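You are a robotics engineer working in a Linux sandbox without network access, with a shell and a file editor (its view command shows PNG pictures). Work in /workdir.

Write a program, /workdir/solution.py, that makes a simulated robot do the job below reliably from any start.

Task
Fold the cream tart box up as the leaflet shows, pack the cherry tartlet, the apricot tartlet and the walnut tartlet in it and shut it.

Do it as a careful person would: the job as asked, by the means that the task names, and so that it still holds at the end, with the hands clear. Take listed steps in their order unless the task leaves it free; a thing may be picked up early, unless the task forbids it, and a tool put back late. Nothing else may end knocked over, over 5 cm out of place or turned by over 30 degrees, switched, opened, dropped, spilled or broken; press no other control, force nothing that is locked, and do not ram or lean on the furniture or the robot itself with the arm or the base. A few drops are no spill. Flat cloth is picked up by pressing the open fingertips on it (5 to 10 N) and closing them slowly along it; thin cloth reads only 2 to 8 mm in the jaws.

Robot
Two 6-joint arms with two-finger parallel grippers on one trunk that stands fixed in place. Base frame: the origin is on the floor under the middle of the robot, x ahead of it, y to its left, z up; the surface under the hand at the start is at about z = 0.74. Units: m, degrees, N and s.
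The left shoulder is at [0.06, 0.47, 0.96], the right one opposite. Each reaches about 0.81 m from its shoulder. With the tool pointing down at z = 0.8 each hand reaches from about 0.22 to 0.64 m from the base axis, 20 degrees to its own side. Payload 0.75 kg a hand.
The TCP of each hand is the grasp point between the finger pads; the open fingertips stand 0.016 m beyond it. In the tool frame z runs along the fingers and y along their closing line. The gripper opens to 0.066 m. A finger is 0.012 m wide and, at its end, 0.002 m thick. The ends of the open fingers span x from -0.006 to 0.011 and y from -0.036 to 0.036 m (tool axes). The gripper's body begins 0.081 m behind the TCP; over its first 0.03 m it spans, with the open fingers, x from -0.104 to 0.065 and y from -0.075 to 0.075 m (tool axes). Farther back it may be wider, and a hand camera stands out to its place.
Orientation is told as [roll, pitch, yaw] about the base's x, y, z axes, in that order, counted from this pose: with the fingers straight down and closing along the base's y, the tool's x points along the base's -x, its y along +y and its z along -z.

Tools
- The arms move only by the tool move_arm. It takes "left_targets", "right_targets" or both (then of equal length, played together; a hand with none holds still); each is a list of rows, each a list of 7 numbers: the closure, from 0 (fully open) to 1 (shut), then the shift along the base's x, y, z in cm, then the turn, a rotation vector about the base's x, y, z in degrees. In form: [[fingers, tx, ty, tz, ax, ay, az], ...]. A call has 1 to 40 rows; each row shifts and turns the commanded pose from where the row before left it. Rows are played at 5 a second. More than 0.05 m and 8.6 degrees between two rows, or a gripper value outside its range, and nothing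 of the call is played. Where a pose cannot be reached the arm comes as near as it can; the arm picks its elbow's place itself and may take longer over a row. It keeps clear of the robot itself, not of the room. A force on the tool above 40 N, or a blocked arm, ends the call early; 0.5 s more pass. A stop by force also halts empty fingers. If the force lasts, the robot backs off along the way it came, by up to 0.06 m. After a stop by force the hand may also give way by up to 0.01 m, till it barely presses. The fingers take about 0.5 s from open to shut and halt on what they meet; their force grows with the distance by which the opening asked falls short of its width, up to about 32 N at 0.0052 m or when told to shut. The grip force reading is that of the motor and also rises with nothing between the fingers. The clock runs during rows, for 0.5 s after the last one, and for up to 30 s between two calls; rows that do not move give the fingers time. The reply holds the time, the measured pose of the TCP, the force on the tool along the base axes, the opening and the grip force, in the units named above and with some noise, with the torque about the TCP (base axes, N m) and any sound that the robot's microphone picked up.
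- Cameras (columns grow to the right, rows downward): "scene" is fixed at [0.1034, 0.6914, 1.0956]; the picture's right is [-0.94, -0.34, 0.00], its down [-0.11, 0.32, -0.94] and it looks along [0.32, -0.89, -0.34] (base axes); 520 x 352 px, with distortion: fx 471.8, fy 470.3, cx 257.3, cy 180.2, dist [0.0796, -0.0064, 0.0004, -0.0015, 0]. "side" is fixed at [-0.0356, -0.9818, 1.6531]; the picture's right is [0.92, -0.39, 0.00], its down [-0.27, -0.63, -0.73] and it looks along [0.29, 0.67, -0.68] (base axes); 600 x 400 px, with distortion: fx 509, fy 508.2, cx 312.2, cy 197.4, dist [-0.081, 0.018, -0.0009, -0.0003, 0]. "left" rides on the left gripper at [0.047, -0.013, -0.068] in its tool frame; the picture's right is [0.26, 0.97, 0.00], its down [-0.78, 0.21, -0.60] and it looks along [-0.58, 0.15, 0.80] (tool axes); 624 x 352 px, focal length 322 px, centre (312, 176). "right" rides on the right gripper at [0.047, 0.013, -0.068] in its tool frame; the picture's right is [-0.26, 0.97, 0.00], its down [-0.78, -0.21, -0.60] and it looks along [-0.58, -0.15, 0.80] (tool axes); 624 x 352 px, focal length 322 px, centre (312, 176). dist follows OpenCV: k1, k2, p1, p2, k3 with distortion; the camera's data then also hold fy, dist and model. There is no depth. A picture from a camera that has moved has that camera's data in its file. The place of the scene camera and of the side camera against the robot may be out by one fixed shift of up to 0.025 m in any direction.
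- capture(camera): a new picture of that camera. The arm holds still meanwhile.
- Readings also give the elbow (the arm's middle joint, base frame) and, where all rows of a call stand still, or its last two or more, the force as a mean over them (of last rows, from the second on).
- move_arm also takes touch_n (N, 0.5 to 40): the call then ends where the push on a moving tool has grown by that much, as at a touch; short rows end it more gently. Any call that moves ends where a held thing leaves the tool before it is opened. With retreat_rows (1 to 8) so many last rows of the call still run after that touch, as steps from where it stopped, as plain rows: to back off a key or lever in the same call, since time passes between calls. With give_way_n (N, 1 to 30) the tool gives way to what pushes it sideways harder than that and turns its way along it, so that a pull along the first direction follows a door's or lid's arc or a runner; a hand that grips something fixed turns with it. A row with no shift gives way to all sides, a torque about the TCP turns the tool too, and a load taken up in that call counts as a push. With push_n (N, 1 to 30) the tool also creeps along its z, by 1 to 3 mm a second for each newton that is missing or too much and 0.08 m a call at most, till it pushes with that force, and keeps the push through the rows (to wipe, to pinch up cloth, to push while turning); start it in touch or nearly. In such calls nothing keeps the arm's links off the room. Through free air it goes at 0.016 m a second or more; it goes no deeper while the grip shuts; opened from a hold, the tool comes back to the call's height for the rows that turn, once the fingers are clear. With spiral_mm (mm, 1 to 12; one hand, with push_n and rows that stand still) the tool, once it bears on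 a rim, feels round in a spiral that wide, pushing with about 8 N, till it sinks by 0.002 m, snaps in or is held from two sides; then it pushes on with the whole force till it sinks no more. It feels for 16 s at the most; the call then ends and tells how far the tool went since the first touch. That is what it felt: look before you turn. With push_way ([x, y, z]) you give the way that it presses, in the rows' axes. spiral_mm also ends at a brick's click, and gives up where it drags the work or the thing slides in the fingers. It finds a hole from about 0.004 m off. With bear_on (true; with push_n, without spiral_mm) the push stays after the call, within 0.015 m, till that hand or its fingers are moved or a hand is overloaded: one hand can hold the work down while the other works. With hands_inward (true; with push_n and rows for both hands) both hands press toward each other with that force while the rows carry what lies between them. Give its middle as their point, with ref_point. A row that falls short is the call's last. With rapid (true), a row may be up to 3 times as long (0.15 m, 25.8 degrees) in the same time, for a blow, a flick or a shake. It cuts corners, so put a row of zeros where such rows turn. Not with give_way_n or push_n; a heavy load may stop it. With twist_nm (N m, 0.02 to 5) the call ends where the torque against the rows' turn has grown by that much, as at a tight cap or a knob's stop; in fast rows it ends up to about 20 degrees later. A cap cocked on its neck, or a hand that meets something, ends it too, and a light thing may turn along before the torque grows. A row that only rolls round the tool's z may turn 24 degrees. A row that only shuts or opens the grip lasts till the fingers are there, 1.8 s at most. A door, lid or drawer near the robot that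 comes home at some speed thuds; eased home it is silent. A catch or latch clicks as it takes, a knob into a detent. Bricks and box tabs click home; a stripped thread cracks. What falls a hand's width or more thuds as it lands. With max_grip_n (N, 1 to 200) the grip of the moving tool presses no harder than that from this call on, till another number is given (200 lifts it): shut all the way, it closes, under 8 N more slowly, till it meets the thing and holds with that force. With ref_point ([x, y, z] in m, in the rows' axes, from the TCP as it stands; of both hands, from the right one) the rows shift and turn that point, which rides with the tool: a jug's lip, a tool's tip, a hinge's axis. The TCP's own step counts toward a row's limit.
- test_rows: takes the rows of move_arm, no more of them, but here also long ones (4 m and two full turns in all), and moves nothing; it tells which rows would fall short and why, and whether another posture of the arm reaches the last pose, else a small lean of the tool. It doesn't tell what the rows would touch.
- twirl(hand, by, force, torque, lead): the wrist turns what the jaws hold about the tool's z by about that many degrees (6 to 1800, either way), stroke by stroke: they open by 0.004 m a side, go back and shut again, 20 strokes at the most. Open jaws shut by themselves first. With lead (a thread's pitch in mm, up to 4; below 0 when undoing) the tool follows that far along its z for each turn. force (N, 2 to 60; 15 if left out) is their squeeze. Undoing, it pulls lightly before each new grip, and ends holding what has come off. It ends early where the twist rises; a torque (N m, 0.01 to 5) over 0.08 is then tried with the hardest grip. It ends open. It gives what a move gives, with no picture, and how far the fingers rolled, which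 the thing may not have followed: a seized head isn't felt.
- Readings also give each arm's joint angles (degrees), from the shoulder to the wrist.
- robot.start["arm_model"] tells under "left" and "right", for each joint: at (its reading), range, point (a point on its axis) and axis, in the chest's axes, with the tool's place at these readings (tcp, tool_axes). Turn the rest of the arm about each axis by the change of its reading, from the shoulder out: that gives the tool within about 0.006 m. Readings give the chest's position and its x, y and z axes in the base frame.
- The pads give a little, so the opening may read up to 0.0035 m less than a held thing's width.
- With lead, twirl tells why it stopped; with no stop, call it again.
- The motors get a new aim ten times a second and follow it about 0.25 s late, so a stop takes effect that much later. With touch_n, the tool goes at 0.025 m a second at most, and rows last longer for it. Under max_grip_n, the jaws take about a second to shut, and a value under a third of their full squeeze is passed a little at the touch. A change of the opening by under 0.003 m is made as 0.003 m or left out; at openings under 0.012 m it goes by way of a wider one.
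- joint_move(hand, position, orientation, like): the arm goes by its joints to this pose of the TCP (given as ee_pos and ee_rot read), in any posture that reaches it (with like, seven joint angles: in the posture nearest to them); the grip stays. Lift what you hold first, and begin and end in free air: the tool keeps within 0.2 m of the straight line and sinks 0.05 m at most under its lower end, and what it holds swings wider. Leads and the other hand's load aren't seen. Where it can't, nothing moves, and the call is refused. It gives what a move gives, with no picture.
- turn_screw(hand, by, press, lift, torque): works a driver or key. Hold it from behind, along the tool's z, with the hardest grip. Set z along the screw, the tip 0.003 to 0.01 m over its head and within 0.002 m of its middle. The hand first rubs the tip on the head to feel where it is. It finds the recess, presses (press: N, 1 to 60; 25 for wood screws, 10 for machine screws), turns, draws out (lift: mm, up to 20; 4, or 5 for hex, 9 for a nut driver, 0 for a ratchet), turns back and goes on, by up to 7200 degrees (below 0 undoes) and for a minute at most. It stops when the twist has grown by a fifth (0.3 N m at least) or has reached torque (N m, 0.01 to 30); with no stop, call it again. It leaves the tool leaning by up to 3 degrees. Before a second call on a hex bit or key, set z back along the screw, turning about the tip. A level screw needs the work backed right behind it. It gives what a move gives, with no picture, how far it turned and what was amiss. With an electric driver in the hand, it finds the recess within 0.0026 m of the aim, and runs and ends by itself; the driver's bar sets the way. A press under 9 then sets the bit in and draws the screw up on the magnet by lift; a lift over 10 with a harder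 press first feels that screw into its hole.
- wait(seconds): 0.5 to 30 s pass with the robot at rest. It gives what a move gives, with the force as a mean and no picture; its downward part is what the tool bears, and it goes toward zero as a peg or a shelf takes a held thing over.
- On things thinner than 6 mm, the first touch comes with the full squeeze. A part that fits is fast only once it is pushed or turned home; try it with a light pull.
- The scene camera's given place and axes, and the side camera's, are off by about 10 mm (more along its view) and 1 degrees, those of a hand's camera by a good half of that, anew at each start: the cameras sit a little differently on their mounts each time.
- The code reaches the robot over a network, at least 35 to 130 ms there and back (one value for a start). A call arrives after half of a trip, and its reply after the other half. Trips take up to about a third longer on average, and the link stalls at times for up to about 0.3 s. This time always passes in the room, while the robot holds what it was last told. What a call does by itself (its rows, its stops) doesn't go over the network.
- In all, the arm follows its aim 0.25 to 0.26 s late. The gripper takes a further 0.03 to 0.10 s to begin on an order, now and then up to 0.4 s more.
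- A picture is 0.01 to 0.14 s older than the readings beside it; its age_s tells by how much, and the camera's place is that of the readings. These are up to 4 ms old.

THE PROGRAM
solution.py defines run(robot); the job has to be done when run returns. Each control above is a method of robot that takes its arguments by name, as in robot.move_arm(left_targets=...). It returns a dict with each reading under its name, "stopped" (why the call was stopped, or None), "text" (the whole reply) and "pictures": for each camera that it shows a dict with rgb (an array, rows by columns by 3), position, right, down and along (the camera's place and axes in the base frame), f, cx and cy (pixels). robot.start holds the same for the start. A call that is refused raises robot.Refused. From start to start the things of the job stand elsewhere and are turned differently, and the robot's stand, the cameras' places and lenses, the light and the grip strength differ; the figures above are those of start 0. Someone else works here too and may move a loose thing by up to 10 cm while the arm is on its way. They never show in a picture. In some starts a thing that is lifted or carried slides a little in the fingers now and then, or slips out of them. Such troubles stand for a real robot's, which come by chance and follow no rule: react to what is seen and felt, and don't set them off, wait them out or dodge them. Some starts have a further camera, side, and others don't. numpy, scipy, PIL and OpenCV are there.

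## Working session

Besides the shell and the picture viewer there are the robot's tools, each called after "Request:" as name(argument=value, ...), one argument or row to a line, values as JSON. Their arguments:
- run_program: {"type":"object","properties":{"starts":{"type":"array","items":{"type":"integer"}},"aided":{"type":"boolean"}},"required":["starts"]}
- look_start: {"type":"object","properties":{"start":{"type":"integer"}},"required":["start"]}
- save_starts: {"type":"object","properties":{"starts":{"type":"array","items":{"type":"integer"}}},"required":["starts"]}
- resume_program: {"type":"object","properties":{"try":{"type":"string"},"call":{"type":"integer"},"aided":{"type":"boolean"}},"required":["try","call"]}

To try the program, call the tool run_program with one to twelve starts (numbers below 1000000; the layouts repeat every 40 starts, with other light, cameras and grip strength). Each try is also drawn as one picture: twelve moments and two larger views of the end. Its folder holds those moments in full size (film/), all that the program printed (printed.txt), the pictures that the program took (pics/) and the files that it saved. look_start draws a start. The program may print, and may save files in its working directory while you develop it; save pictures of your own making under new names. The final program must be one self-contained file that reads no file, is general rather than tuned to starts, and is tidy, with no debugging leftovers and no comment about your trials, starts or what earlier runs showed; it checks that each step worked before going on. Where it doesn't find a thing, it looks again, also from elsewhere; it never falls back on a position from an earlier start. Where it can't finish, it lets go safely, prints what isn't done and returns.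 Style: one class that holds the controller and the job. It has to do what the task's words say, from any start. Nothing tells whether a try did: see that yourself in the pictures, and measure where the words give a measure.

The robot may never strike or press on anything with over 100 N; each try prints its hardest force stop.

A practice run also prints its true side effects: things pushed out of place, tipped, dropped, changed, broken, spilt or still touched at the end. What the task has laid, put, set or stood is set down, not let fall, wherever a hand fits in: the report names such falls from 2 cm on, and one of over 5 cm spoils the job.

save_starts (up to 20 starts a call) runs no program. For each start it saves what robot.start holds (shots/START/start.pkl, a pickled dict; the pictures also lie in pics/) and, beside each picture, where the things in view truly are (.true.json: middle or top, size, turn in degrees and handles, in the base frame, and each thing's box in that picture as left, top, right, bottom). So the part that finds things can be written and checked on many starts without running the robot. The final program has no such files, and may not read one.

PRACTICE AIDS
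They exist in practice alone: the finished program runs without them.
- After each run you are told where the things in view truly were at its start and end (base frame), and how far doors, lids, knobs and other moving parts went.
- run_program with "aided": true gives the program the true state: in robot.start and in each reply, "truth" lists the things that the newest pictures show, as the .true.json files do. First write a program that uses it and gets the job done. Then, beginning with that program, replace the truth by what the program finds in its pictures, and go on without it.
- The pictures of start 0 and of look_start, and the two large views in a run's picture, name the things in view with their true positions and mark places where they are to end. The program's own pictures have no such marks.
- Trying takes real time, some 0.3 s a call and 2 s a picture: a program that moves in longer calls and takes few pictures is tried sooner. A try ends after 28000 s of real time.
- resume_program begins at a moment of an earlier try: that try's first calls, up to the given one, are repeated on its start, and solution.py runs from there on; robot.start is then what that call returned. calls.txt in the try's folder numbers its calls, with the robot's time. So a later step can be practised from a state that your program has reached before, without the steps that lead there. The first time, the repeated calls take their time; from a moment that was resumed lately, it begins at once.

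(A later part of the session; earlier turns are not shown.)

```bash
cd /workdir; cat src/e_eyes.py
```

```text
    # ------------------------------------------------------------------ seeing

    @staticmethod
    def in_picture(camera, points, along):
        """Edge points as pixels, with the edge's normal there and the pixels it moves by for each metre (`pull`)."""
        local = (points - camera.place) @ camera.axes
        sheet = np.cross(local, along @ camera.axes)
        sheet /= np.maximum(np.linalg.norm(sheet[:, :2], axis=1, keepdims=True), 1e-12)
        return SimpleNamespace(point=points, pixel=project(camera, points), normal=sheet[:, :2],
                               pull=sheet @ camera.axes.T * camera.focal / np.maximum(local[:, 2:], 1e-3))

    @staticmethod
    def find_steps(image, edges, reach):
        """How many pixels along each edge's normal the image falls most steeply, and by how much it falls."""
        offsets = either_way(min(np.max(reach), 40) + 2, 0.5)
        values = sample(image, edges.pixel[:, None] + offsets[:, None] * edges.normal[:, None])
        fall, offsets = np.nan_to_num(values[:, :-4] - values[:, 4:]), offsets[3:-3]
        before, here, after = fall[:, :-2], fall[:, 1:-1], fall[:, 2:]
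        peaks = here * (here >= before) * (here >= after)
        best = np.arange(len(fall)), np.argmax(peaks * np.maximum(1 - (offsets / reach[:, None]) ** 2 / 1.5, 0), 1)
        between = (before - after)[best] / np.minimum((before - 2 * here + after)[best], -1e-6)
        return offsets[best[1]] + 0.25 * np.clip(between, -1, 1), peaks[best] * (np.abs(offsets[best[1]]) <= reach)

    def fit_mount(self, hand, picture):
        """Find how the camera sits on the hand from where its picture shows the open fingers."""
        tcp, axes = self.read_pose(hand)
        given = axes.T @ np.column_stack([picture['right'], picture['down'], picture['along']])
        mount = SimpleNamespace(place=axes.T @ (picture['position'] - tcp), axes=from_vector(to_vector(given)),
                                focal=picture['f'], centre=np.array([picture['cx'], picture['cy']]))
        dark = -np.sqrt(picture['rgb'].astype(np.float32).mean(2))
        smooth = cv2.GaussianBlur(dark, (0, 0), 1.2)
        normal = self.in_picture(mount, FINGER_EDGES.point, FINGER_EDGES.along).normal
        error = np.zeros(6)
        for reach, step, width in ((22.5, 1.5, 4), (2, 0.5, 2)):
            trials = error[:3] + lattice(*[either_way(reach, step) * MM] * 3) * (1, 1, 1.5) @ mount.axes.T
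            pixels = project(mount, FINGER_EDGES.point - trials[:, None])
            fall = sample(smooth, pixels - width * normal) - sample(smooth, pixels + width * normal)
            error[:3] = trials[np.argmax(np.nansum(np.clip(fall, -1, 2.5), 1))]
        mount.place = mount.place + error[:3]
        prior = np.diag([140.0] * 3 + [100.0] * 3) ** 2
        for reach in (4, 4, 3, 2, 2, 1.5, 1.5, 1.5):
            edges = self.in_picture(mount, FINGER_EDGES.point, FINGER_EDGES.along)
            offset, fall = self.find_steps(dark, edges, np.full(len(normal), reach))
            slopes = -np.c_[edges.pull, np.cross(edges.point - mount.place, edges.pull)]
            weighted = slopes.T * np.clip((fall - 0.7) / 1.5, 0, 1) ** 2 / np.hypot(1, offset / 0.3)
            change = np.linalg.solve(weighted @ slopes + prior, weighted @ offset - prior @ error)
            error += change
            mount.place, mount.axes = mount.place + change[:3], from_vector(change[3:]) @ mount.axes
        fingers = np.zeros(dark.shape, np.uint8)
        for sign in (-1, 1):
            corners = [(x, sign * (33 + y), 16 - up) for up in (0, 62)
                       for x in (-0.4 - 0.4 * up, 9.1 + 0.25 * up) for y in (0.08 * up, 3 + 0.45 * up)]
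            cv2.fillConvexPoly(fingers, cv2.convexHull(np.int32(project(mount, np.array(corners) * MM))), 1)
        mount.fingers = cv2.dilate(fingers, np.ones((7, 7), np.uint8))
        self.mounts[hand] = mount

    def camera(self, view, state):
        """The camera that took a view, according to an estimate."""
        mount = self.mounts[view.hand]
        tip, axes = self.true_pose(view.hand, view.joints, state[ARM[view.hand]])
        axes = from_vector(state[JITTER][3:]) @ axes
        return SimpleNamespace(place=tip + state[JITTER][:3] + axes @ (mount.place - TIP), axes=axes @ mount.axes,
                               focal=mount.focal, centre=mount.centre)

    def photograph(self, hand):
        """A picture by a hand: `cream` is high on card, `tint` holds warmth and brightness; NaN on the robot."""
        picture = self.call('capture', camera=hand)['pictures'][hand]
        if hand not in self.mounts:
            self.fit_mount(hand, picture)
        view = SimpleNamespace(hand=hand, joints=self.joints(hand), state=self.state.copy())
        camera, hidden = self.camera(view, self.state), self.mounts[hand].fingers.copy()
        other = LEFT if hand == RIGHT else RIGHT
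        tip, axes = self.true_pose(other)
        elbow, _, wrist = self.forward(other, self.joints(other))[3][2:5]
        half = self.gap(other) / 2 / MM
        balls = [(tip + axes @ (x, sign * y, -up) * MM, radius * MM) for sign in (-1, 1) for x, y, up, radius in (
            (0, half, 5, 12), (0, half + 6, 28, 20), (0, half + 12, 62, 30), (0, 45, 115, 42), (-65, 0, 130, 42))]
        balls += [(wrist + share * (end - wrist), 0.05) for end in (elbow, (tip + wrist) / 2)
                  for share in np.linspace(0, 1, 7)]
        balls += [(self.true_pose(hand)[0], 0.035)] * (self.gap(hand) < 0.055)
        for middle, radius in balls:
            depth = (middle - camera.place) @ camera.axes[:, 2]
            if depth > 0.5 * np.linalg.norm(middle - camera.place):
                size = camera.focal * radius * np.linalg.norm(middle - camera.place) / depth ** 2
                cv2.circle(hidden, np.int32(project(camera, middle)).tolist(), int(size), 1, -1)
        logs = np.log(cv2.GaussianBlur(picture['rgb'].astype(np.float32), (0, 0), 0.7) + 6)
        logs[hidden > 0] = np.nan
        red, green, blue = logs.transpose(2, 0, 1)
        view.cream, view.tint = 3.5 * (green - red) + blue - 0.75 * green, (red - blue, green.copy())
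        return view

    def outline(self, view, state, panels):
        """The points of these panels' edges where the view should show card on one side and none on the other."""
        frames, camera = self.frames(state), self.camera(view, state)
        ways = np.einsum('nij,nj->ni', frames[0][EDGES.owner], EDGES.along)
        edges = self.in_picture(camera, self.box_points(frames), ways)
        beside = edges.pixel[:, None] + np.array([[-3], [3]]) * edges.normal[:, None]
        scale = np.linalg.norm(edges.pull, axis=1)
        chosen = np.flatnonzero(panels[EDGES.owner] & np.isfinite(sample(view.cream, beside)).all(1) & (scale < 1e4))
        rays, across = edges.point[chosen] - camera.place, 1.2 * edges.pull[chosen] / scale[chosen, None] ** 2
        reach, card = self.cast(frames, camera.place, np.vstack([rays, rays - across, rays + across]))
        card = card.reshape(3, -1).astype(int)
        sign = (card[1] - card[2]) * (reach[:len(rays)] > 0.998)
        chosen, sign = chosen[sign != 0], sign[sign != 0, None]
        return SimpleNamespace(point=edges.point[chosen], pixel=edges.pixel[chosen], normal=sign * edges.normal[chosen],
                               pull=sign * edges.pull[chosen], scale=scale[chosen], owner=EDGES.owner[chosen],
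                               crease=EDGES.crease[chosen], count=len(chosen), camera=camera, frames=frames)

    def slide_to_fit(self, view, state, panels, reach, swing, step):
        """The estimate with the box shifted and turned to where its outline fits the view best."""
        edges = self.outline(view, state, panels)
        if edges.count < 10:
            return state
        some = slice(None, None, 1 + edges.count // 200)
        middle, across = np.r_[state[:2], TABLE], 0.8 * step * unit(edges.pull[some])
        shifts = lattice(either_way(reach, step), either_way(reach, step), [0])
        yaws, scores = either_way(np.radians(swing), step / 0.17), []
        for yaw in yaws:
            inside, outside = (sample(view.cream, project(
                edges.camera, (edges.point[some] + side * across - middle) @ from_vector(yaw * Z).T
                + middle + shifts[:, None])) for side in (-1, 1))
            scores.append(np.nansum(np.clip((inside - outside) / 0.45, -1, 1), 1)
                          - 3 * (shifts ** 2).sum(1) / reach ** 2 - 3 * (yaw / yaws[-1]) ** 2)
        yaw, shift = np.unravel_index(np.argmax(scores), (len(yaws), len(shifts)))
        state = state.copy()
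        state[BOX] += [*shifts[shift, :2], yaws[yaw]]
        return state

    def bend_to_fit(self, view, state, doubt, panel, panels):
        """The best fit of these panels to the view, of those with one crease bent to each angle that looks likely."""
        spread, moved = np.sqrt(doubt[panel.index, panel.index]), panels & CHAINS[:, panel.number]
        length = np.max((EDGES.point[moved[EDGES.owner]] - panel.crease) @ panel.out)
        lowest = 0 if panel.parent == 'base' else -0.3
        angles = np.unique(np.maximum(self.state[panel.index] + either_way(2.5 * spread, 0.0018 / length), lowest))
        trials = np.tile(state, (len(angles), 1))
        trials[:, panel.index] = angles
        scores = -0.5 * ((angles - self.state[panel.index]) / spread) ** 2
        for number, trial in enumerate(trials):
            edges = self.outline(view, trial, moved)
            if edges.count:
                fall = self.find_steps(view.cream, edges, np.maximum(0.0015 * edges.scale, 1.2))[1]
                scores[number] += np.sum(np.clip(fall / 0.25, 0, 1) - 0.45)
        fits = []
        while len(fits) < 4 and np.isfinite(scores.max()):
            best = scores.argmax()
            scores[max(best - 2, 0):best + 3] = -np.inf
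            fits.append(self.refine(view, trials[best], doubt, panels, (3.5, 2.5, 1.5)))
        return max(fits, key=lambda fit: fit.score)

    def slopes(self, view, state, edges):
        """How many pixels each edge point moves by for each unit of each figure of the estimate."""
        def turning(middle):
            return np.cross(edges.point - middle, edges.pull)

        slopes = np.zeros((edges.count, len(state)))
        slopes[:, :2] = edges.pull[:, :2]
        for panel in PANELS.values():
            rotation, shift = (part[panel.number] for part in edges.frames)
            axis = rotation @ np.cross(panel.out, Z) if panel.parent else Z
            moved = CHAINS[edges.owner, panel.number]
            slopes[:, panel.index] = moved * (turning(shift + rotation @ panel.crease) @ axis)
        tcp, axes, jacobian, _ = self.forward(view.hand, view.joints + state[ARM[view.hand]][:6])
        slopes[:, JITTER] = -np.c_[edges.pull, turning(tcp + axes @ TIP)]
        slopes[:, ARM[view.hand]] = -np.c_[np.c_[edges.pull, turning(tcp)] @ jacobian, edges.pull, edges.pull @ axes]
        return slopes

    def refine(self, view, state, doubt, panels, reaches):
        """Kalman update of the estimate by the edges found within ever smaller reaches (mm) of a first guess."""
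        fit = SimpleNamespace(state=state, doubt=doubt, found=np.zeros(len(PANELS)), sought=np.zeros(len(PANELS)))
        for reach in reaches:
            edges = self.outline(view, fit.state, panels)
            if edges.count < 5:
                break
            window = np.maximum(reach * MM * edges.scale, 2.0)
            offset, fall = self.find_steps(view.cream, edges, window)
            slopes = self.slopes(view, fit.state, edges)
            noise = np.hypot(1.0, np.where(edges.crease, 0.0016, 0.0008) * edges.scale)
            trust, miss = np.clip((fall - 0.1) / 0.15, 0, 1) / noise ** 2, 0 * offset
            for _ in range(4):
                weighted = slopes.T * trust / (1 + (miss / (0.3 * window)) ** 2)
                fit.doubt = np.linalg.solve(np.eye(len(state)) + doubt @ weighted @ slopes, doubt)
                state = self.state + fit.doubt @ weighted @ (offset + slopes @ (fit.state - self.state))
                miss = offset - slopes @ (state - fit.state)
            fit.state = state
            fit.found = np.bincount(edges.owner, (fall > 0.12) & (np.abs(miss) < 0.75 * window), len(PANELS))
            fit.sought = np.bincount(edges.owner, minlength=len(PANELS))
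        fit.share = fit.found.sum() / max(fit.sought.sum(), 1)
        change = fit.state - self.state
        fit.score = fit.found.sum() - 0.6 * fit.sought.sum() - 0.25 * change @ np.linalg.solve(doubt, change)
        return fit

    def match(self, view, reach=0.0):
        """Fit the estimate to a view. With `reach`, the box may lie that far from where it is thought to."""
        state, doubt = self.state, self.doubt.copy()
        spread = np.sqrt(np.diag(doubt))
        unsure = np.r_[False, spread[CREASES] > np.radians(SURE)]
        sure = ~CHAINS[:, unsure].any(1)
        if reach:
            doubt[BOX, BOX] += np.diag([reach, reach, 0.5]) ** 2
            for share in (1, 0.25):
                state = self.slide_to_fit(view, state, sure, share * reach, share * 40, 0.011)
        if spread[ARM[view.hand]][3:6].max() > 0.02:
            reaches = (24, 18, 12, 8, 5, 3, 2)
        else:
            state, reaches = self.slide_to_fit(view, state, sure, 0.021, 7, 0.003), (4, 3, 2)
        fit = self.refine(view, state, doubt, sure, reaches)
        for panel in PANELS.values():
            if unsure[panel.number]:
                unsure[panel.number] = False
                fit = self.bend_to_fit(view, fit.state, doubt, panel, ~CHAINS[:, unsure].any(1))
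        fit = self.refine(view, fit.state, doubt, ~unsure, (3, 2, 1.5))
        for panel in self.loose_panels():
            moved = CHAINS[:, panel.number]
            if fit.share > 0.38 and fit.found[moved].sum() < 0.85 * fit.sought[moved].sum() - 4:
                wider = doubt.copy()
                wider[panel.index, panel.index] += np.radians(12) ** 2
                other = self.bend_to_fit(view, fit.state, wider, panel, ~unsure)
                if min(other.score - fit.score, other.found.sum() - fit.found.sum()) > 4:
                    fit, doubt = other, wider
        return fit

    def look(self, hand, reach=0.0):
        """Update the estimate by a new picture, and tell whether the picture agreed with it."""
        self.state[JITTER], self.doubt[JITTER], self.doubt[:, JITTER] = 0, 0, 0
        view = self.view = self.photograph(hand)
        self.doubt[JITTER, JITTER] = np.diag(JITTER_SPREAD ** 2)
        self.doubt[ARM[hand], ARM[hand]] += np.diag(ARM_DRIFT ** 2)
        fit = self.match(view)
        if reach and fit.share < 0.85:
            fit = max(fit, self.match(view, reach), key=lambda one: one.score)
        view.fit = fit
        jumped = np.linalg.norm((fit.state - self.state)[:2]) > 0.012
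        lenient = not reach and (self.retrying or any(arm.closure > 0.9 for arm in self.arms.values()))
        fewest = 50 if reach and (jumped or fit.share < 0.9) else 12
        if fit.share < (0.4 if lenient else 0.6) or fit.found.sum() < fewest:
            return not reach and fit.sought.sum() < 20
        self.state, self.doubt, view.state = fit.state, (fit.doubt + fit.doubt.T) / 2, fit.state.copy()
        return True

    def from_above(self, view, height):
        """A view's `tint` on the table's grid, for things of this height."""
        camera = self.camera(view, np.r_[self.state[:JITTER.start], view.state[JITTER]])
        cells = np.dstack([GRID, np.full(GRID.shape[:2], TABLE + height)])
        steep = unit(camera.place - cells)[..., 2] > 0.6
        return np.where(steep, [sample(image, project(camera, cells)) for image in view.tint], np.nan)

    def blank_cells(self, *states):
        """The cells that the flat blank covers by any of these estimates."""
        cells = np.zeros(GRID.shape[:2], np.uint8)
        for state in states:
            for panel in PANELS.values():
                corners = panel.outline @ from_vector(state[2] * Z)[:2, :2].T + state[:2]
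                cv2.fillConvexPoly(cells, np.int32((corners - GRID[0, 0]) / CELL)[:, ::-1].copy(), 1)
        return cells

    def map_table(self, views):
        """Find the table's near edge, and how far each cell is from anything that is neither wood nor the blank."""
        maps = [self.from_above(view, 0.003) for view in views]
        blanks = [self.blank_cells(view.state, self.state) for view in views]
        for hand in HANDS:
            card = np.hstack([one[:, blank > 0] for one, blank, view in zip(maps, blanks, views) if view.hand == hand])
            self.card_tint[hand] = np.nanmedian(card, 1)[:, None, None]
        warmth, light = np.stack([one - self.card_tint[view.hand] for one, view in zip(maps, views)], 1)
        wood = (warmth > 0.05) & (warmth < 0.75) & (light > -0.85)
        seen = np.isfinite(warmth) & [cv2.dilate(blank, np.ones((7, 7))) == 0 for blank in blanks]
        pairs = seen[:, 6:] & seen[:, :-6]
        steps = pairs & (sum(np.abs(tint[:, 6:] - tint[:, :-6]) for tint in (warmth, light)) > 0.3)
        lines = GRID[:-6, 0, 0][2 * steps.sum((0, 2)) > np.maximum(pairs.sum((0, 2)), 60)]
        self.table_edge = lines[lines < 0.31].max(initial=0.18)
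        taken = (2 * (wood & seen).sum(0) < seen.sum(0)) & (GRID[..., 0] > self.table_edge + 0.012)
        taken = cv2.morphologyEx(np.uint8(taken), cv2.MORPH_OPEN, np.ones((4, 4)))
        for contour in cv2.findContours(taken, cv2.RETR_EXTERNAL, cv2.CHAIN_APPROX_SIMPLE)[0]:
            patch = cv2.drawContours(0 * taken, [contour], -1, 1, -1)
            sharp = np.sum(patch[3:-3] * steps.any(0)) > 0.04 * patch.sum()    # unlike glare
            taken[patch > 0] = sharp and patch.sum() > 180
        taken = cv2.morphologyEx(taken, cv2.MORPH_CLOSE, np.ones((25, 25)))
        self.clearance = CELL * (cv2.distanceTransform(1 - taken, cv2.DIST_L2, 5)
                                 - cv2.distanceTransform(taken, cv2.DIST_L2, 5))

    def tartlets_in_view(self):
        """The middles of the golden discs of a tartlet's size that the last picture shows."""
        golden = (self.from_above(self.view, 0.017) - self.card_tint[self.view.hand])[0]
        seen, golden = np.float32(np.isfinite(golden)), np.float32(np.clip(np.nan_to_num(golden), 0, 0.8))
        radius = np.hypot(*np.meshgrid(*[either_way(0.036, CELL)] * 2))

        def mean(inner, outer):
            ring = np.float32((radius >= inner) & (radius < outer))
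            area = cv2.filter2D(seen, -1, ring, borderType=cv2.BORDER_CONSTANT)
            total = cv2.filter2D(golden, -1, ring, borderType=cv2.BORDER_CONSTANT)
            return np.where(area > 0.6 * ring.sum(), total / np.maximum(area, 1), np.nan)

        crust = mean(0.015, 0.026)
        score = np.nan_to_num(np.where(crust > 0.5, crust - mean(0.026, 0.035), 0))
        found = []
        while score.max() > 0.25:
            middle = GRID[np.unravel_index(score.argmax(), score.shape)]
            score[np.linalg.norm(GRID - middle, axis=2) < 0.042] = 0
            found.append(np.r_[middle, TABLE + 0.005])
        return found
```

```bash
cd /workdir; cat src/f_moves.py
```

```text
    # ------------------------------------------------------------------ moves

    def go(self, hand, *way, **options):
        self.move({hand: way}, **options)

    def here(self, hand):
        return self.arms[hand].aim or pose(*self.true_pose(hand))

    def pause(self, seconds):
        self.call('wait', seconds=seconds)

    def within_reach(self, hand, goal):
        """The pose, drawn toward the shoulder if the arm is too short for it."""
        wrist = goal.tip - HAND * goal.axes[:, 2] - self.arms[hand].points[1]
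        excess = np.linalg.norm(wrist[:2]) - np.sqrt((REACH + 0.01) ** 2 - wrist[2] ** 2)
        return shifted(goal, -max(excess, 0) * unit(wrist * (1, 1, 0)), goal.rows)

    def travel(self, hand, goal, height=0.12):
        """Go to a pose in free air by way of a safe height."""
        start, level = self.here(hand), TABLE + height
        way = [pose([*start.tip[:2], level], start.axes)] if start.tip[2] < level else []
        over = pose([*goal.tip[:2], max(level, goal.tip[2])], goal.axes, goal.gap)
        way += self.unwound(hand, way[-1] if way else start, over) + [shifted(goal)] * 2
        self.go(hand, *[self.within_reach(hand, step) for step in way], free=True)

    def unwound(self, hand, start, goal):
        """Poses on a straight line that roll the wrist the way round that its range allows."""
        shoulder, ends = self.arms[hand].points[1], []
        for end in (start, goal):
            wrist = end.tip - HAND * end.axes[:, 2]
            heading = np.arctan2(wrist[1] - shoulder[1], wrist[0] - shoulder[0])
            tilt = Rotation.align_vectors([end.axes[:, 2]], [-Z])[0]
            level = tilt.inv().as_matrix() @ end.axes
            roll = (np.arctan2(-level[1, 0], -level[0, 0]) - heading + np.pi) % (2 * np.pi) - np.pi
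            ends.append(np.r_[end.tip, tilt.as_rotvec(), heading + roll])
        return [pose(now[:3], from_vector(now[3:6]) @ tool_axes([0, 0, np.degrees(now[6])]), goal.gap)
                for now in np.linspace(*ends, 5)[1:]]

    def park(self, hand):
        side = 1 if hand == LEFT else -1
        goal = pose([0.3, 0.3 * side, 1.03], tool_axes([0, 0, -35 * side]), OPEN)
        if np.linalg.norm(self.here(hand).tip - goal.tip) > 0.02 or self.gap(hand) < 0.06:
            self.travel(hand, goal, self.headroom())

    def headroom(self):
        """A height over the table at which the hands pass over the box."""
        return max(self.box_points()[:, 2].max() - TABLE, 0.04) + 0.05

    def look_at(self, hand, target, facing, height, aside=0.1, reach=0.13):
        """Look at a point from so far above it and back from it, as near to that as the arm reaches."""
        shoulder = self.arms[hand].points[1]
        wrist = target + (height + HAND) * Z - aside * facing - shoulder
        wrist[:2] = unit(wrist[:2]) * np.clip(np.linalg.norm(wrist[:2]), 0.2, np.sqrt(0.55 ** 2 - wrist[2] ** 2))
        axes = hand_axes(shoulder + wrist - target, facing) @ turn(Y, 15)
        self.travel(hand, pose(shoulder + wrist + HAND * axes[:, 2], axes, OPEN), self.headroom())
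        return self.look(hand, reach)

    def survey(self, hand, *names, v=0):
        """Find the box and the angles of these creases, from more places than one if need be."""
        ahead = -Y if hand == LEFT else Y
        places = ((ahead, 0.28, 0.12), (X, 0.3, 0.1), (unit(ahead + X), 0.25, 0.2), (unit(ahead - X), 0.33, 0.05))
        found = False
        for reach in (0.13, 0.25):
            for facing, height, aside in places:
                found |= self.look_at(hand, self.box_point(0, v), facing, max(height, self.headroom()), aside, reach)
                if found and all(self.spread(name) < SURE for name in names):
                    return
            if found:
                return
            self.loosen()
        raise RuntimeError('the box is not to be seen')

    def aim(self, hand, target, shift, height=None):
        """Go near the pose that `target` gives, look at the box from there, and return the pose as it then is."""
        planned = target()
        self.travel(hand, shifted(planned, shift, gap=OPEN), height or self.headroom())
        if not self.look(hand) or np.linalg.norm(target().tip - planned.tip) > 0.025:
            raise RuntimeError('the box is not as it was')
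        return target()

    def come_down(self, hand, goal, last=0.010):
        """Sink to just above a pose and trim the hand's place there."""
        self.go(hand, shifted(goal, (last + 0.02) * Z), shifted(goal, last * Z, 3), hold=1, free=True)
        self.settle(hand, 0.002)

    def grip_card(self, hand, goal, force=25):
        """Shut the jaws on the faces of a panel."""
        self.go(hand, shifted(goal, rows=3, gap=0.0005), hold=5, max_grip_n=force)
        self.check_card(hand)

    def check_card(self, hand):
        if not 0.0008 < self.gap(hand) < 0.011:
            raise RuntimeError('the %s hand holds no card' % hand)

    def let_go(self, hand, gap=0.03, rise=0.04):
        here = self.here(hand)
        self.go(hand, shifted(here, rows=4, gap=gap), shifted(here, -rise * here.axes[:, 2], 2, gap=gap), free=True)
        self.touched()

    def lift_off(self, hand, rise=0.05):
        here = self.here(hand)
        self.go(hand, shifted(here, rows=2), shifted(here, 0.008 * Z, 2), shifted(here, rise * Z, 2), free=True)
        self.touched()

    def pressing(self, hand, u, v, lean):
        """The shut fingers on the flat card, leaning toward the hand's own side."""
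        axes, side = self.box_axes(), 1 if hand == LEFT else -1
        return pose(self.box_point(u, v, 3 + 2 * np.sin(np.radians(lean))),
                    hand_axes(axes @ np.r_[0, polar(1, 90 - side * lean)], axes[:, 0]), 0.0)

    def hold_down(self, hand, u, v, lean, press=15, height=None):
        goal = self.aim(hand, lambda: self.pressing(hand, u, v, lean), 0.085 * Z, height)
        self.go(hand, shifted(goal, 0.08 * Z, 3), max_grip_n=200)
        self.come_down(hand, goal)
        self.go(hand, shifted(goal, rows=2), shifted(goal, rows=2, force=-press * Z))

    def withdraw(self):
        """Open both hands and draw them back along their fingers, clear of the box."""
        for hand in HANDS:
            self.arms[hand].aim = None
            here = self.here(hand)
            if here.tip[2] < TABLE + self.headroom():
                gap = min(self.gap(hand) + 0.016, OPEN)
                away = self.within_reach(hand, shifted(here, 0.01 * Z - 0.05 * here.axes[:, 2], 4))
                with suppress(RuntimeError):
                    self.go(hand, shifted(here, rows=4, gap=gap), away, max_grip_n=200)
        for hand in HANDS:
            with suppress(RuntimeError):
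                self.park(hand)
        self.touched()

    # ------------------------------------------------------------------ placing the box

    def strain(self, hand, tcps, wrists):
        """How far poses are from being easy for an arm: in reach, off the trunk, and off the joints' limits."""
        ways = wrists - self.arms[hand].points[1]
        lengths = np.linalg.norm(ways, axis=1, keepdims=True)
        rises, crooks = np.arcsin(ways[:, 2:] / lengths), np.arccos(np.minimum(lengths / STRETCHED, 1))
        forearms = unit(ways * (1, 1, 0)) * np.cos(rises - crooks) + Z * np.sin(rises - crooks)
        bends = np.degrees(np.arccos(np.sum(forearms * unit(tcps - wrists), 1)))
        return np.maximum([lengths[:, 0] - REACH, np.interp(tcps[:, 2], *KEEP_OUT) - tcps[:, 0],
                           (np.abs(bends - 66) - 54) * MM, (16 - np.degrees(rises + crooks)[:, 0]) * 3 * MM], 0).sum(0)

    def station(self, wanted, work, swing=12):
        """The place (x, y, yaw) nearest to the wanted one where the box is clear of other things,
        and where the hands reach and have room for these (hand, pose) pairs."""
        def placed(points):
            in_box = (np.array(points) - self.box_point()) @ self.box_axes()
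            return np.einsum('kij,nj->kni', rotations, in_box) + middles[:, None]

        changes = lattice(either_way(0.1, 0.01), either_way(0.16, 0.01), np.radians(either_way(swing, 4)))
        places = np.array([*wanted[:2], np.radians(wanted[2])]) + changes
        rotations, middles = from_vector(places[:, 2:] * Z), np.c_[places[:, :2], np.full(len(places), TABLE)]
        solid = list(self.box_points()[::7])
        box = placed(solid)
        fault = 3 * np.max((TRUNK - box[..., 0]) * (np.abs(box[..., 2] - TABLE - 0.045) < 0.03), 1, initial=0)
        fault += np.maximum(self.table_edge + 0.065 - places[:, 0], 0)
        for hand, goal in work:
            solid += [goal.tip + goal.axes @ (x, sign * y, -up) for sign in (-1, 1) for y, up in (
                (goal.gap / 2 + 0.003, 0), (goal.gap / 2 + 0.02, 0.035), (0.075, 0.097)) for x in (-0.3 * up, 0.2 * up)]
            tcps, wrists = placed([goal.tip - goal.axes @ TIP, goal.tip - HAND * goal.axes[:, 2]]).transpose(1, 0, 2)
            fault += 3 * self.strain(hand, tcps, wrists)
            if goal.tip[2] < TABLE + 0.01:
                fault += np.maximum(self.table_edge + 0.02 + goal.gap / 2 - tcps[:, 0], 0)
        cells = (placed([point for point in solid if point[2] < TABLE + 0.028])[..., :2] - GRID[0, 0]) / CELL
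        fault += np.maximum(0.012 - np.fmin.reduce(sample(self.clearance, cells[..., ::-1]), 1), 0)
        best = np.argmin(25 * fault + np.linalg.norm(changes * (1, 1, 0.25), axis=1))
        self.cramped = fault[best] > 0.004
        return places[best]

    def is_at(self, place, within=0.015):
        return np.linalg.norm((place - self.state[BOX]) * (1, 1, 0.12)) < within

    def carry_box(self, hand, place):
        """Slide the box, which the hand holds by a wall, to a new place."""
        here, (tip, _) = self.here(hand), self.true_pose(hand)
        swing, middle = from_vector((place[2] - self.state[2]) * Z), self.box_point()
        goal = pose(np.r_[place[:2], TABLE] + swing @ (here.tip - middle), swing @ here.axes, rows=3)
        self.go(hand, goal, step=0.012)
        self.state[BOX] = *(self.true_pose(hand)[0] + swing @ (middle - tip))[:2], place[2]
        self.touched()
        self.check_card(hand)

    def drag_blank(self, place):
        """Slide the flat blank over the table under the pressing fingertips."""
        def on_base():
            return pose(self.box_point(ahead, -60, 3), self.box_axes() @ tool_axes([0, 0, 90]), OPEN)

        nearest = max(KEEP_OUT[1][0], self.table_edge + 0.05)
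        ahead = np.clip((np.clip(self.state[0], nearest, 0.48) - self.state[0]) / MM, -55, 55)
        start = self.aim(RIGHT, on_base, 0.1 * Z)
        self.come_down(RIGHT, start)
        self.state[BOX] = place
        end = on_base()
        force = 4 * unit(end.tip - start.tip) - 17 * Z
        self.go(RIGHT, shifted(start, 0, 2, -17 * Z), shifted(start, 0, 1, force), shifted(end, 0, 5, force),
                step=0.015)
        self.arms[RIGHT].aim.tip[:2] = self.true_pose(RIGHT)[0][:2]
        self.lift_off(RIGHT)

    def on_far_side(self):
        return self.astride(self.crease('far side', 30), polar(24, 100), -10, gap=60)

    def take_far_side(self):
        goal = self.aim(RIGHT, self.on_far_side, 0.055 * Z)
        self.go(RIGHT, shifted(goal, 0.04 * Z), goal, hold=1, free=True)
        self.grip_card(RIGHT, goal)

    def bring_box(self, place, within=0.015):
        """Have the right hand bring the open box to a place, unless it is there."""
        for _ in range(4):
            if self.is_at(place, within):
                return
            self.park(LEFT)
            hold = self.on_far_side()
            if self.angle('far side') < 60 or np.any(self.within_reach(RIGHT, hold).tip != hold.tip):
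                self.drag_blank(place)
            else:
                self.take_far_side()
                self.carry_box(RIGHT, place)
                self.let_go(RIGHT)
            self.survey(RIGHT, v=-30)
```

```bash
cd /workdir; sed -n 1,330p src/g_job.py
```

```text
    # ------------------------------------------------------------------ the job: sides and ears

    def get_bearings(self):
        """Find the blank, learn both arms' errors on it, and map what else stands on the table."""
        self.park(LEFT)
        self.doubt[BOX, BOX] = np.diag([0.2, 0.2, 0.6]) ** 2
        for guess in ((0.38, -0.15), (0.42, -0.28), (0.34, -0.02)):
            self.state[BOX] = *guess, 0
            if self.look_at(RIGHT, self.box_point(), X, 0.34, reach=0.22):
                break
        else:
            raise RuntimeError('the blank is not to be seen')
        views = [self.view]
        for hand, places in ((RIGHT, ((60, -200, X, 0.24, 0.08), (0, 60, Y, 0.26, 0.15), (-40, -140, Y, 0.1, 0.05))),
                             (LEFT, ((0, 90, -Y, 0.28, 0.12), (20, 260, -Y, 0.33, 0.14), (0, 140, -Y, 0.08, 0.22)))):
            for u, v, facing, height, aside in places:
                if not self.look_at(hand, self.box_point(u, v), facing, height, aside):
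                    self.survey(hand)
                views.append(self.view)
            self.park(hand)
        self.map_table(views)

    def at_edge(self, side, lean=-6.0, outside=8.0, force=(0, 0), gap=None, rows=2):
        """The outer fingertip on the table beside a flat side's ear, the inner one near the slit behind the ear."""
        crease = self.crease(side + ' side', PINCH_AT[side])
        return self.astride(crease, (48.5 + outside, -0.5), lean, 47, 1, gap, force, rows)

    def side_station(self, side):
        crease = self.crease(side + ' side', BEND_AT[side])
        work = [(RIGHT, self.at_edge(side, lean, outside))
                for lean, outside in ((-6, 8), (-14, -14), (10, -6), (24, -9), (37, -15))]
        work += [(RIGHT, self.astride(crease, polar(33, 88 + lean), lean, 3)) for lean in (10, 22, 34, 47)]
        work += [(RIGHT, self.astride(crease, (57, 0), -8, 66, 1))]
        if side == 'near':
            return self.station((0.405, -0.23, -10), work)
        yaw = np.degrees(self.state[2])
        pinch = self.arms[RIGHT].points[1][:2] + polar(0.47, np.clip(yaw + 30, 22, 40))
        return self.station((*pinch - polar(0.174, yaw - 41), yaw), work, swing=0)

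    def pinch_up(self, side):
        """Start a side off the table: one fingertip presses into the slit, the other squeezes the ear's edge,
        and the hand rolls over the first. To free that again, the hand rolls back over the other, set on the ear."""
        def rolled(lean, press, gap=0, rows=4):
            return self.astride(crease, (1.5 + outside, 0), lean, gap or 45, -1, gap, (0, -press), rows)

        def freeing(lean):
            if side == 'far':
                return rolled(min(lean, 24), 10), rolled(min(lean, 24), 0, 53, 3)
            return (rolled(lean, 10, rows=3), rolled(lean, 3, 53),
                    *[rolled(lean, 1, gap, 1) for gap in (45, 37, 29, 21, 14)],
                    self.astride(crease, (14 + outside, 7), -16, 14, 1, rows=10),
                    self.astride(crease, (14 + outside, 5), -16, 14, 1, rows=2))

        self.come_down(RIGHT, self.aim(RIGHT, lambda: self.at_edge(side), 0.04 * Z))
        crease = self.crease(side + ' side', PINCH_AT[side])
        self.go(RIGHT, self.at_edge(side, force=(0, -2), rows=3))
        for force in ((-1, -1), (-2, 0), (-3, 1.5), (-4, 3)):
            self.go(RIGHT, self.at_edge(side, outside=-6, force=force, rows=3), hold=1)
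            outside = ((self.true_pose(RIGHT)[0] - crease.point) @ crease.out + self.gap(RIGHT) / 2) / MM - 48.5
            if outside < -3:
                break
        lean, peak = -2, 37 if side == 'far' else 43
        try:
            self.go(RIGHT, self.at_edge(side, -3, outside, (-1, -8)), self.at_edge(side, -2.5, outside, (0, -20)),
                    hold=2)
            self.go(RIGHT, self.at_edge(side, lean, outside, (0, -20), 0, 5), max_grip_n=17)
            self.expect(side + ' side', 12, 7)
            for lean, press, seconds in ((6, 21, 0), (17, 19, 0), (peak - 7, 17, 4), (peak, 15, 6)):
                self.go(RIGHT, rolled(lean, press), hold=1)
                if self.gap(RIGHT) < 0.038:
                    raise RuntimeError('the ear slipped from the fingertips')
                if seconds:
                    self.pause(seconds)
        finally:
            for _ in range(3 if self.gap(RIGHT) > 0.038 else 0):
                with suppress(RuntimeError):
                    self.go(RIGHT, *freeing(lean))
                    break
            self.lift_off(RIGHT, 0.025)
        self.expect(side + ' side', 18, 5)

    def bend_side(self, side):
        """Grip a started side by its faces, bend it past upright and hold it there till it has set."""
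        def on_faces(slope, lean, gap=0, rows=2):
            skew = np.radians(slope - lean)
            width = max(2.0, depth / np.tan(skew) + 3 / np.sin(skew) - 0.1 * depth)
            tip = polar(50.4, slope) + polar(1.5, slope - 90) - polar(depth, 90 + lean) - polar(0.1 * depth, lean)
            return self.astride(crease, tip, lean, width, 1, gap, rows=rows)

        def around():
            edge = polar(50.4, self.angle(name))
            return self.astride(self.crease(name, BEND_AT[side]), edge + (9, -min(edge[1], 20)), -8, 66, 1)

        name, peak = side + ' side', 135
        wide = self.aim(RIGHT, around, 0.05 * Z)
        start, crease = self.angle(name), self.crease(name, BEND_AT[side])
        if start < STARTED:
            raise RuntimeError('the %s still lies flat' % name)
        depth = min(polar(50.4, start)[1], 20) - 1
        self.come_down(RIGHT, wide, 0.012)
        self.expect(name, 45, 20)
        way = [on_faces(slope, np.interp(slope, [20, 55, 95, 135], [-7, 0, 12, 47]))
               for slope in np.linspace(start + 7, peak, 8)]
        self.go(RIGHT, wide, on_faces(start, -8, None, 4), *way[:5], max_grip_n=25)
        if self.gap(RIGHT) > 0.008:
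            self.pause(4)
            raise RuntimeError('the %s is caught aslant in the jaws' % name)
        self.check_card(RIGHT)
        self.go(RIGHT, *way[5:])
        self.check_card(RIGHT)
        self.pause(8)
        self.go(RIGHT, *[on_faces(slope, slope - 90, rows=3) for slope in (110, SET * peak + 3)])
        self.expect(name, SET * peak, 10)

    def fold_side(self, side):
        flat = self.angle(side + ' side') < STARTED
        self.bring_box(self.side_station(side), 0.018 if flat else 0.03)
        if flat:
            self.pinch_up(side)
        self.bend_side(side)
        self.carry_box(RIGHT, self.side_station('near') if side == 'far' else self.ear_station())
        self.let_go(RIGHT)
        self.survey(RIGHT, side + ' side', v=-30)

    def on_ear(self, name, angle):
        """The jaws from above on an ear that is bent by this angle."""
        side, end = 1 if 'far' in name else -1, 1 if 'front' in name else -1
        ahead, inward = polar(1, angle)
        way = self.box_axes() @ (-side * inward, end * ahead, 0)
        return pose(self.box_point(97.5 * side, 88.2 * end, 28.5) + 0.036 * way, hand_axes(Z, -side * way), 0.034)

    def ear_station(self):
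        work = [(LEFT, self.pressing(LEFT, u, 175, 40)) for u in (-55, 55)]
        work += [(RIGHT, self.on_ear(name, 0)) for name in PANELS if name.endswith(' ear')]
        return self.station((0.36, -0.23, 0), work)

    def roll_in(self, name, holding, peak):
        """Grip a panel where `holding` says for each angle, bend it to `peak` and let it set."""
        def ready():
            return holding(self.angle(name))

        goal = self.aim(RIGHT, ready, -0.055 * ready().axes[:, 2])
        self.go(RIGHT, shifted(goal, -0.04 * goal.axes[:, 2], 2), shifted(goal, rows=3), hold=1, free=True)
        self.grip_card(RIGHT, goal, 22)
        there = np.linspace(self.angle(name), peak, 2 + int(abs(peak - self.angle(name)) / 6))[1:]
        back = np.linspace(peak, SET * peak, 11)[1:]
        self.expect(name, 50, 25)
        self.go(RIGHT, *[shifted(holding(angle), gap=0.0005) for angle in there])
        self.check_card(RIGHT)
        self.pause(8)
        self.go(RIGHT, *[shifted(holding(angle), gap=0.0005) for angle in back])
        self.expect(name, SET * peak, 12)
        self.let_go(RIGHT, 0.02)

    def fold_ears(self, side):
        names = [name for name in (side + ' front ear', side + ' back ear') if self.angle(name) < EAR_IN]
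        self.bring_box(self.ear_station(), 0.025)
        self.hold_down(LEFT, -55 if side == 'far' else 55, 175, 40)
        for name in names:
            self.roll_in(name, lambda angle: self.on_ear(name, angle), 147)
        self.lift_off(LEFT, 0.08)
        self.expect(side + ' side', self.angle(side + ' side'), 5)
        self.survey(RIGHT, *names)

    # ------------------------------------------------------------------ the job: the front wall

    def at_front(self, place, lean, width=0, finger=0, gap=None, force=(0, 0), rows=3, along=0):
        return self.astride(self.crease('front wall', along, X), place, lean, width, finger, gap, force, rows)

    def expect_wall(self, wall, top, inner, spread):
        self.expect('front wall', wall, spread)
        self.expect('wall top', top, 2.5)
        self.expect('inner wall', inner, spread)

    def front_station(self, *leans):
        """A place for the box where the left hand can get under the front wall, and stand on it with these leans."""
        slope = self.angle('front wall')
        work = [(RIGHT, self.on_far_side()), (LEFT, self.at_front((28, 30), -45, 44, 1, along=45))]
        work += [(LEFT, self.at_front((2, 12), lean, 20 - lean, 1)) for lean in (-28, *leans)]
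        if slope < 42:
            work.append((LEFT, self.at_front((62, -1), -43, 66, 1)))
        return self.station((0.32, -0.115, 0), work)

    def start_front_wall(self):
        """Tilt the box by its far side, slip a finger under the front wall and bend that up."""
        def under(place, force=(0, 0), rows=3):
            return self.at_front(place, -50, 50, 1, force=force, rows=rows, along=20)

        self.park(LEFT)
        self.take_far_side()
        self.carry_box(RIGHT, self.front_station())
        self.go(LEFT, self.aim(LEFT, lambda: under((120, 25)), 0.05 * Z), free=True)
        held, axes = self.here(RIGHT), self.box_axes()
        tilt = turn(axes[:, 0], 6.5) @ turn(axes[:, 1], 8)
        self.go(RIGHT, pose(held.tip + axes @ (0.003, 0, 0.044), tilt @ held.axes, rows=6), hold=2)
        self.check_card(RIGHT)
        self.expect('front wall', 25, 15)
        self.go(LEFT, under((78, 22)), hold=1)
        self.go(RIGHT, shifted(held, rows=6), shifted(held, rows=3, force=-10 * Z))
        self.go(LEFT, *[under(polar(82, slope) + polar(2, slope - 90), polar(2, slope + 100))
                        for slope in (25, 40, 55, 70)])
        self.pause(4)
        self.go(LEFT, under(polar(84, 35), rows=5), under((125, 40)))
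        self.let_go(RIGHT)
        self.park(RIGHT)
        self.expect('wall top', 4, 2.5)
        self.expect('inner wall', 4, 2.5)
        self.survey(LEFT, 'front wall', v=90)

    def crease_wall_top(self):
        """Press the front wall flat with one hand, and bend the inner wall up over that with the other."""
        def lifting(wall, slope, push=0, clear=(0, 0), rows=3):
            place = polar(50, wall) + polar(31, slope) + polar(2, slope - 90) + clear
            return self.at_front(place, -45, 44, 1, force=polar(push, slope + 90), rows=rows, along=45)

        def flattening(wall, press=0, above=0):
            return self.at_front(polar(34, wall) + (0, 2.5 + above), 36, force=(0, -press), along=-5)

        self.bring_box(self.front_station(), 0.03)
        start = self.angle('front wall')
        self.go(LEFT, self.aim(LEFT, lambda: lifting(start, start, clear=polar(39, start) + (3, -5)), 0.03 * Z),
                lifting(start, start, clear=(3, -5)), hold=1, free=True)
        self.travel(RIGHT, flattening(start, above=40), self.headroom())
        self.go(RIGHT, flattening(start, above=6), hold=1, free=True, max_grip_n=200)
        self.move({RIGHT: [flattening(start / 2, 3), flattening(0, 10), flattening(0, 22)],
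                   LEFT: [lifting(start / 2, 30), lifting(0, 32, 2), lifting(0, 34, 3)]})
        self.expect('front wall', 10, 6)
        self.expect('wall top', 50, 20)
        self.go(LEFT, *[lifting(0, slope, 4, rows=4) for slope in (45, 65, 88, 108)])
        self.pause(8)
        self.go(LEFT, lifting(0, 62, rows=5), lifting(0, 62, clear=(25, 25)))
        self.lift_off(RIGHT, 0.07)
        self.survey(RIGHT, 'front wall', v=90)

    def roll_front_wall(self):
        """Stand the front wall up and roll the inner wall over the ears, while the other hand holds the base.

        Where the flat wall keeps the box too far off for the last of the roll, this only sets the wall half up."""
        def scooping(slope, push=3):
            return self.at_front(polar(41, slope) + polar(1.5, slope - 90), -43 - 0.15 * slope, 66, 1,
                                 force=polar(push, slope + 95), rows=4)

        def rolling(wall, roll, lean, force, width=None, gap=None):
            tip = polar(50, wall) + polar(6.9, wall + min(roll - 5, 88)) + polar(35.1, wall + roll - 3.6)
            outward = polar(1, wall - 90)
            width = width or (1.5 - tip @ outward) / (polar(1, lean) @ outward)
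            return self.at_front(tip, lean, width, -1, gap, force, 4)

        def before():
            return self.at_front((72, 16), -43, 66, 1)

        def around():
            return self.at_front(polar(50, self.angle('front wall')) + (10, -8), -22, 66, 1)

        place = self.front_station(3)
        low = self.angle('front wall') < 42
        halfway = self.cramped and self.angle('front wall') < 28
        self.bring_box(self.front_station() if halfway else place)
        self.hold_down(RIGHT, 0, -32, 30, 20)
        self.go(LEFT, self.aim(LEFT, before if low else around, 0.06 * Z + 0.028 * Y * low), free=True)
        start = self.angle('front wall')
        if low:
            self.go(LEFT, self.at_front((62, 0.5), -43, 66, 1, force=(0, -1)), hold=1)
            self.go(LEFT, self.at_front((41, 1.5), -44, 66, 1), hold=1)
        self.expect_wall(51, 58, 20, 5)
        self.go(LEFT, *[scooping(slope) for slope in (15, 35, 55, 72, 86) if slope > min(start, 80)], max_grip_n=200)
        self.go(LEFT, *[rolling(*values) for values in (
            (87, 58, -55, (-3, 0)), (87, 75, -50, (-2, -1)), (88, 95, -45, (-1, -4)), (88, 110, -43, (-1, -6)),
            (88, 125, -38, (-1, -5)), (88, 144, -28, (-1, -2)))])
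        self.pause(8)
        if halfway:
            self.go(LEFT, rolling(85, 120, -38, (0, 0)), scooping(70, 0), scooping(50, 0), around())
            self.lift_off(LEFT, 0.07)
        else:
            self.expect_wall(80, 75, 80, 12)
            self.go(LEFT, rolling(88, 160, -15, (-1, -2)), rolling(89, 178, -3, (0, -2), 10, 0), hold=4)
            self.lock_wall()
        self.lift_off(RIGHT, 0.1)
        self.park(RIGHT)
        for name in ('far side', 'near side', 'far front ear', 'near front ear'):
            self.expect(name, 87, 2.8)
        self.survey(LEFT, 'front wall', v=40)

    def lock_wall(self):
        """Squeeze the doubled wall low down, and lift it so that its tabs ride over the base to their slots."""
        for _ in range(3):
            for height in (20, 25, 30):
                if self.gap(LEFT) > DOUBLED:
                    self.go(LEFT, self.at_front((1.5, height), 0, 14, 1, 0, (0, 2)), hold=2)
            self.go(LEFT, self.at_front((1.5, 18), 0, 10, 1, 0))
            width = self.gap(LEFT) / MM + 8
            self.go(LEFT, self.at_front((3, 18), -2, width, 1), self.at_front((3, 8), -2, width + 2, 1), hold=1)
            self.go(LEFT, self.at_front((1.5, 8), 1, 10, 1, 0), hold=5)
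            if 2 * CARD < self.gap(LEFT) < DOUBLED:
                break
        else:
            raise RuntimeError('the inner wall does not come home')
        self.expect_wall(90, 81, 98, 2.5)
        ahead = self.box_axes()[:, 1]
        self.state[:2] += ahead[:2] * ((self.true_pose(LEFT)[0] - self.on_front_wall().tip) @ ahead)
        self.go(LEFT, self.at_front((-3.4, 8), 0, 30), self.at_front((-3.4, 70), 0, 30), free=True)
        self.touched()

    def press_tabs(self):
        """Press on the doubled wall till its tabs click into their slots; if they do not, squeeze it again."""
        def on_top(along=0):
            axes = self.box_axes()
            return pose(self.box_point(along, 86, 54), hand_axes(axes @ np.r_[0, polar(1, 84)], -axes[:, 1]), OPEN)

        self.bring_box(self.front_station(3), 0.03)
        self.park(RIGHT)
        for along in (0, 40, -40):
            goal = self.aim(LEFT, lambda: on_top(along), 0.06 * Z + 0.03 * Y)
            self.come_down(LEFT, goal, 0.008)
            for press in (8, 18, 28):
                self.go(LEFT, shifted(goal, 0, 3, -press * Z), hold=1)
            self.lift_off(LEFT)
            if self.is_locked():
                return
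        self.hold_down(RIGHT, 0, -32, 30, 20)
        self.take_front_wall()
        self.lock_wall()
        self.lift_off(RIGHT, 0.1)

    def is_locked(self):
        return self.heard.count('click') > 1

    # ------------------------------------------------------------------ the job: the lid
```

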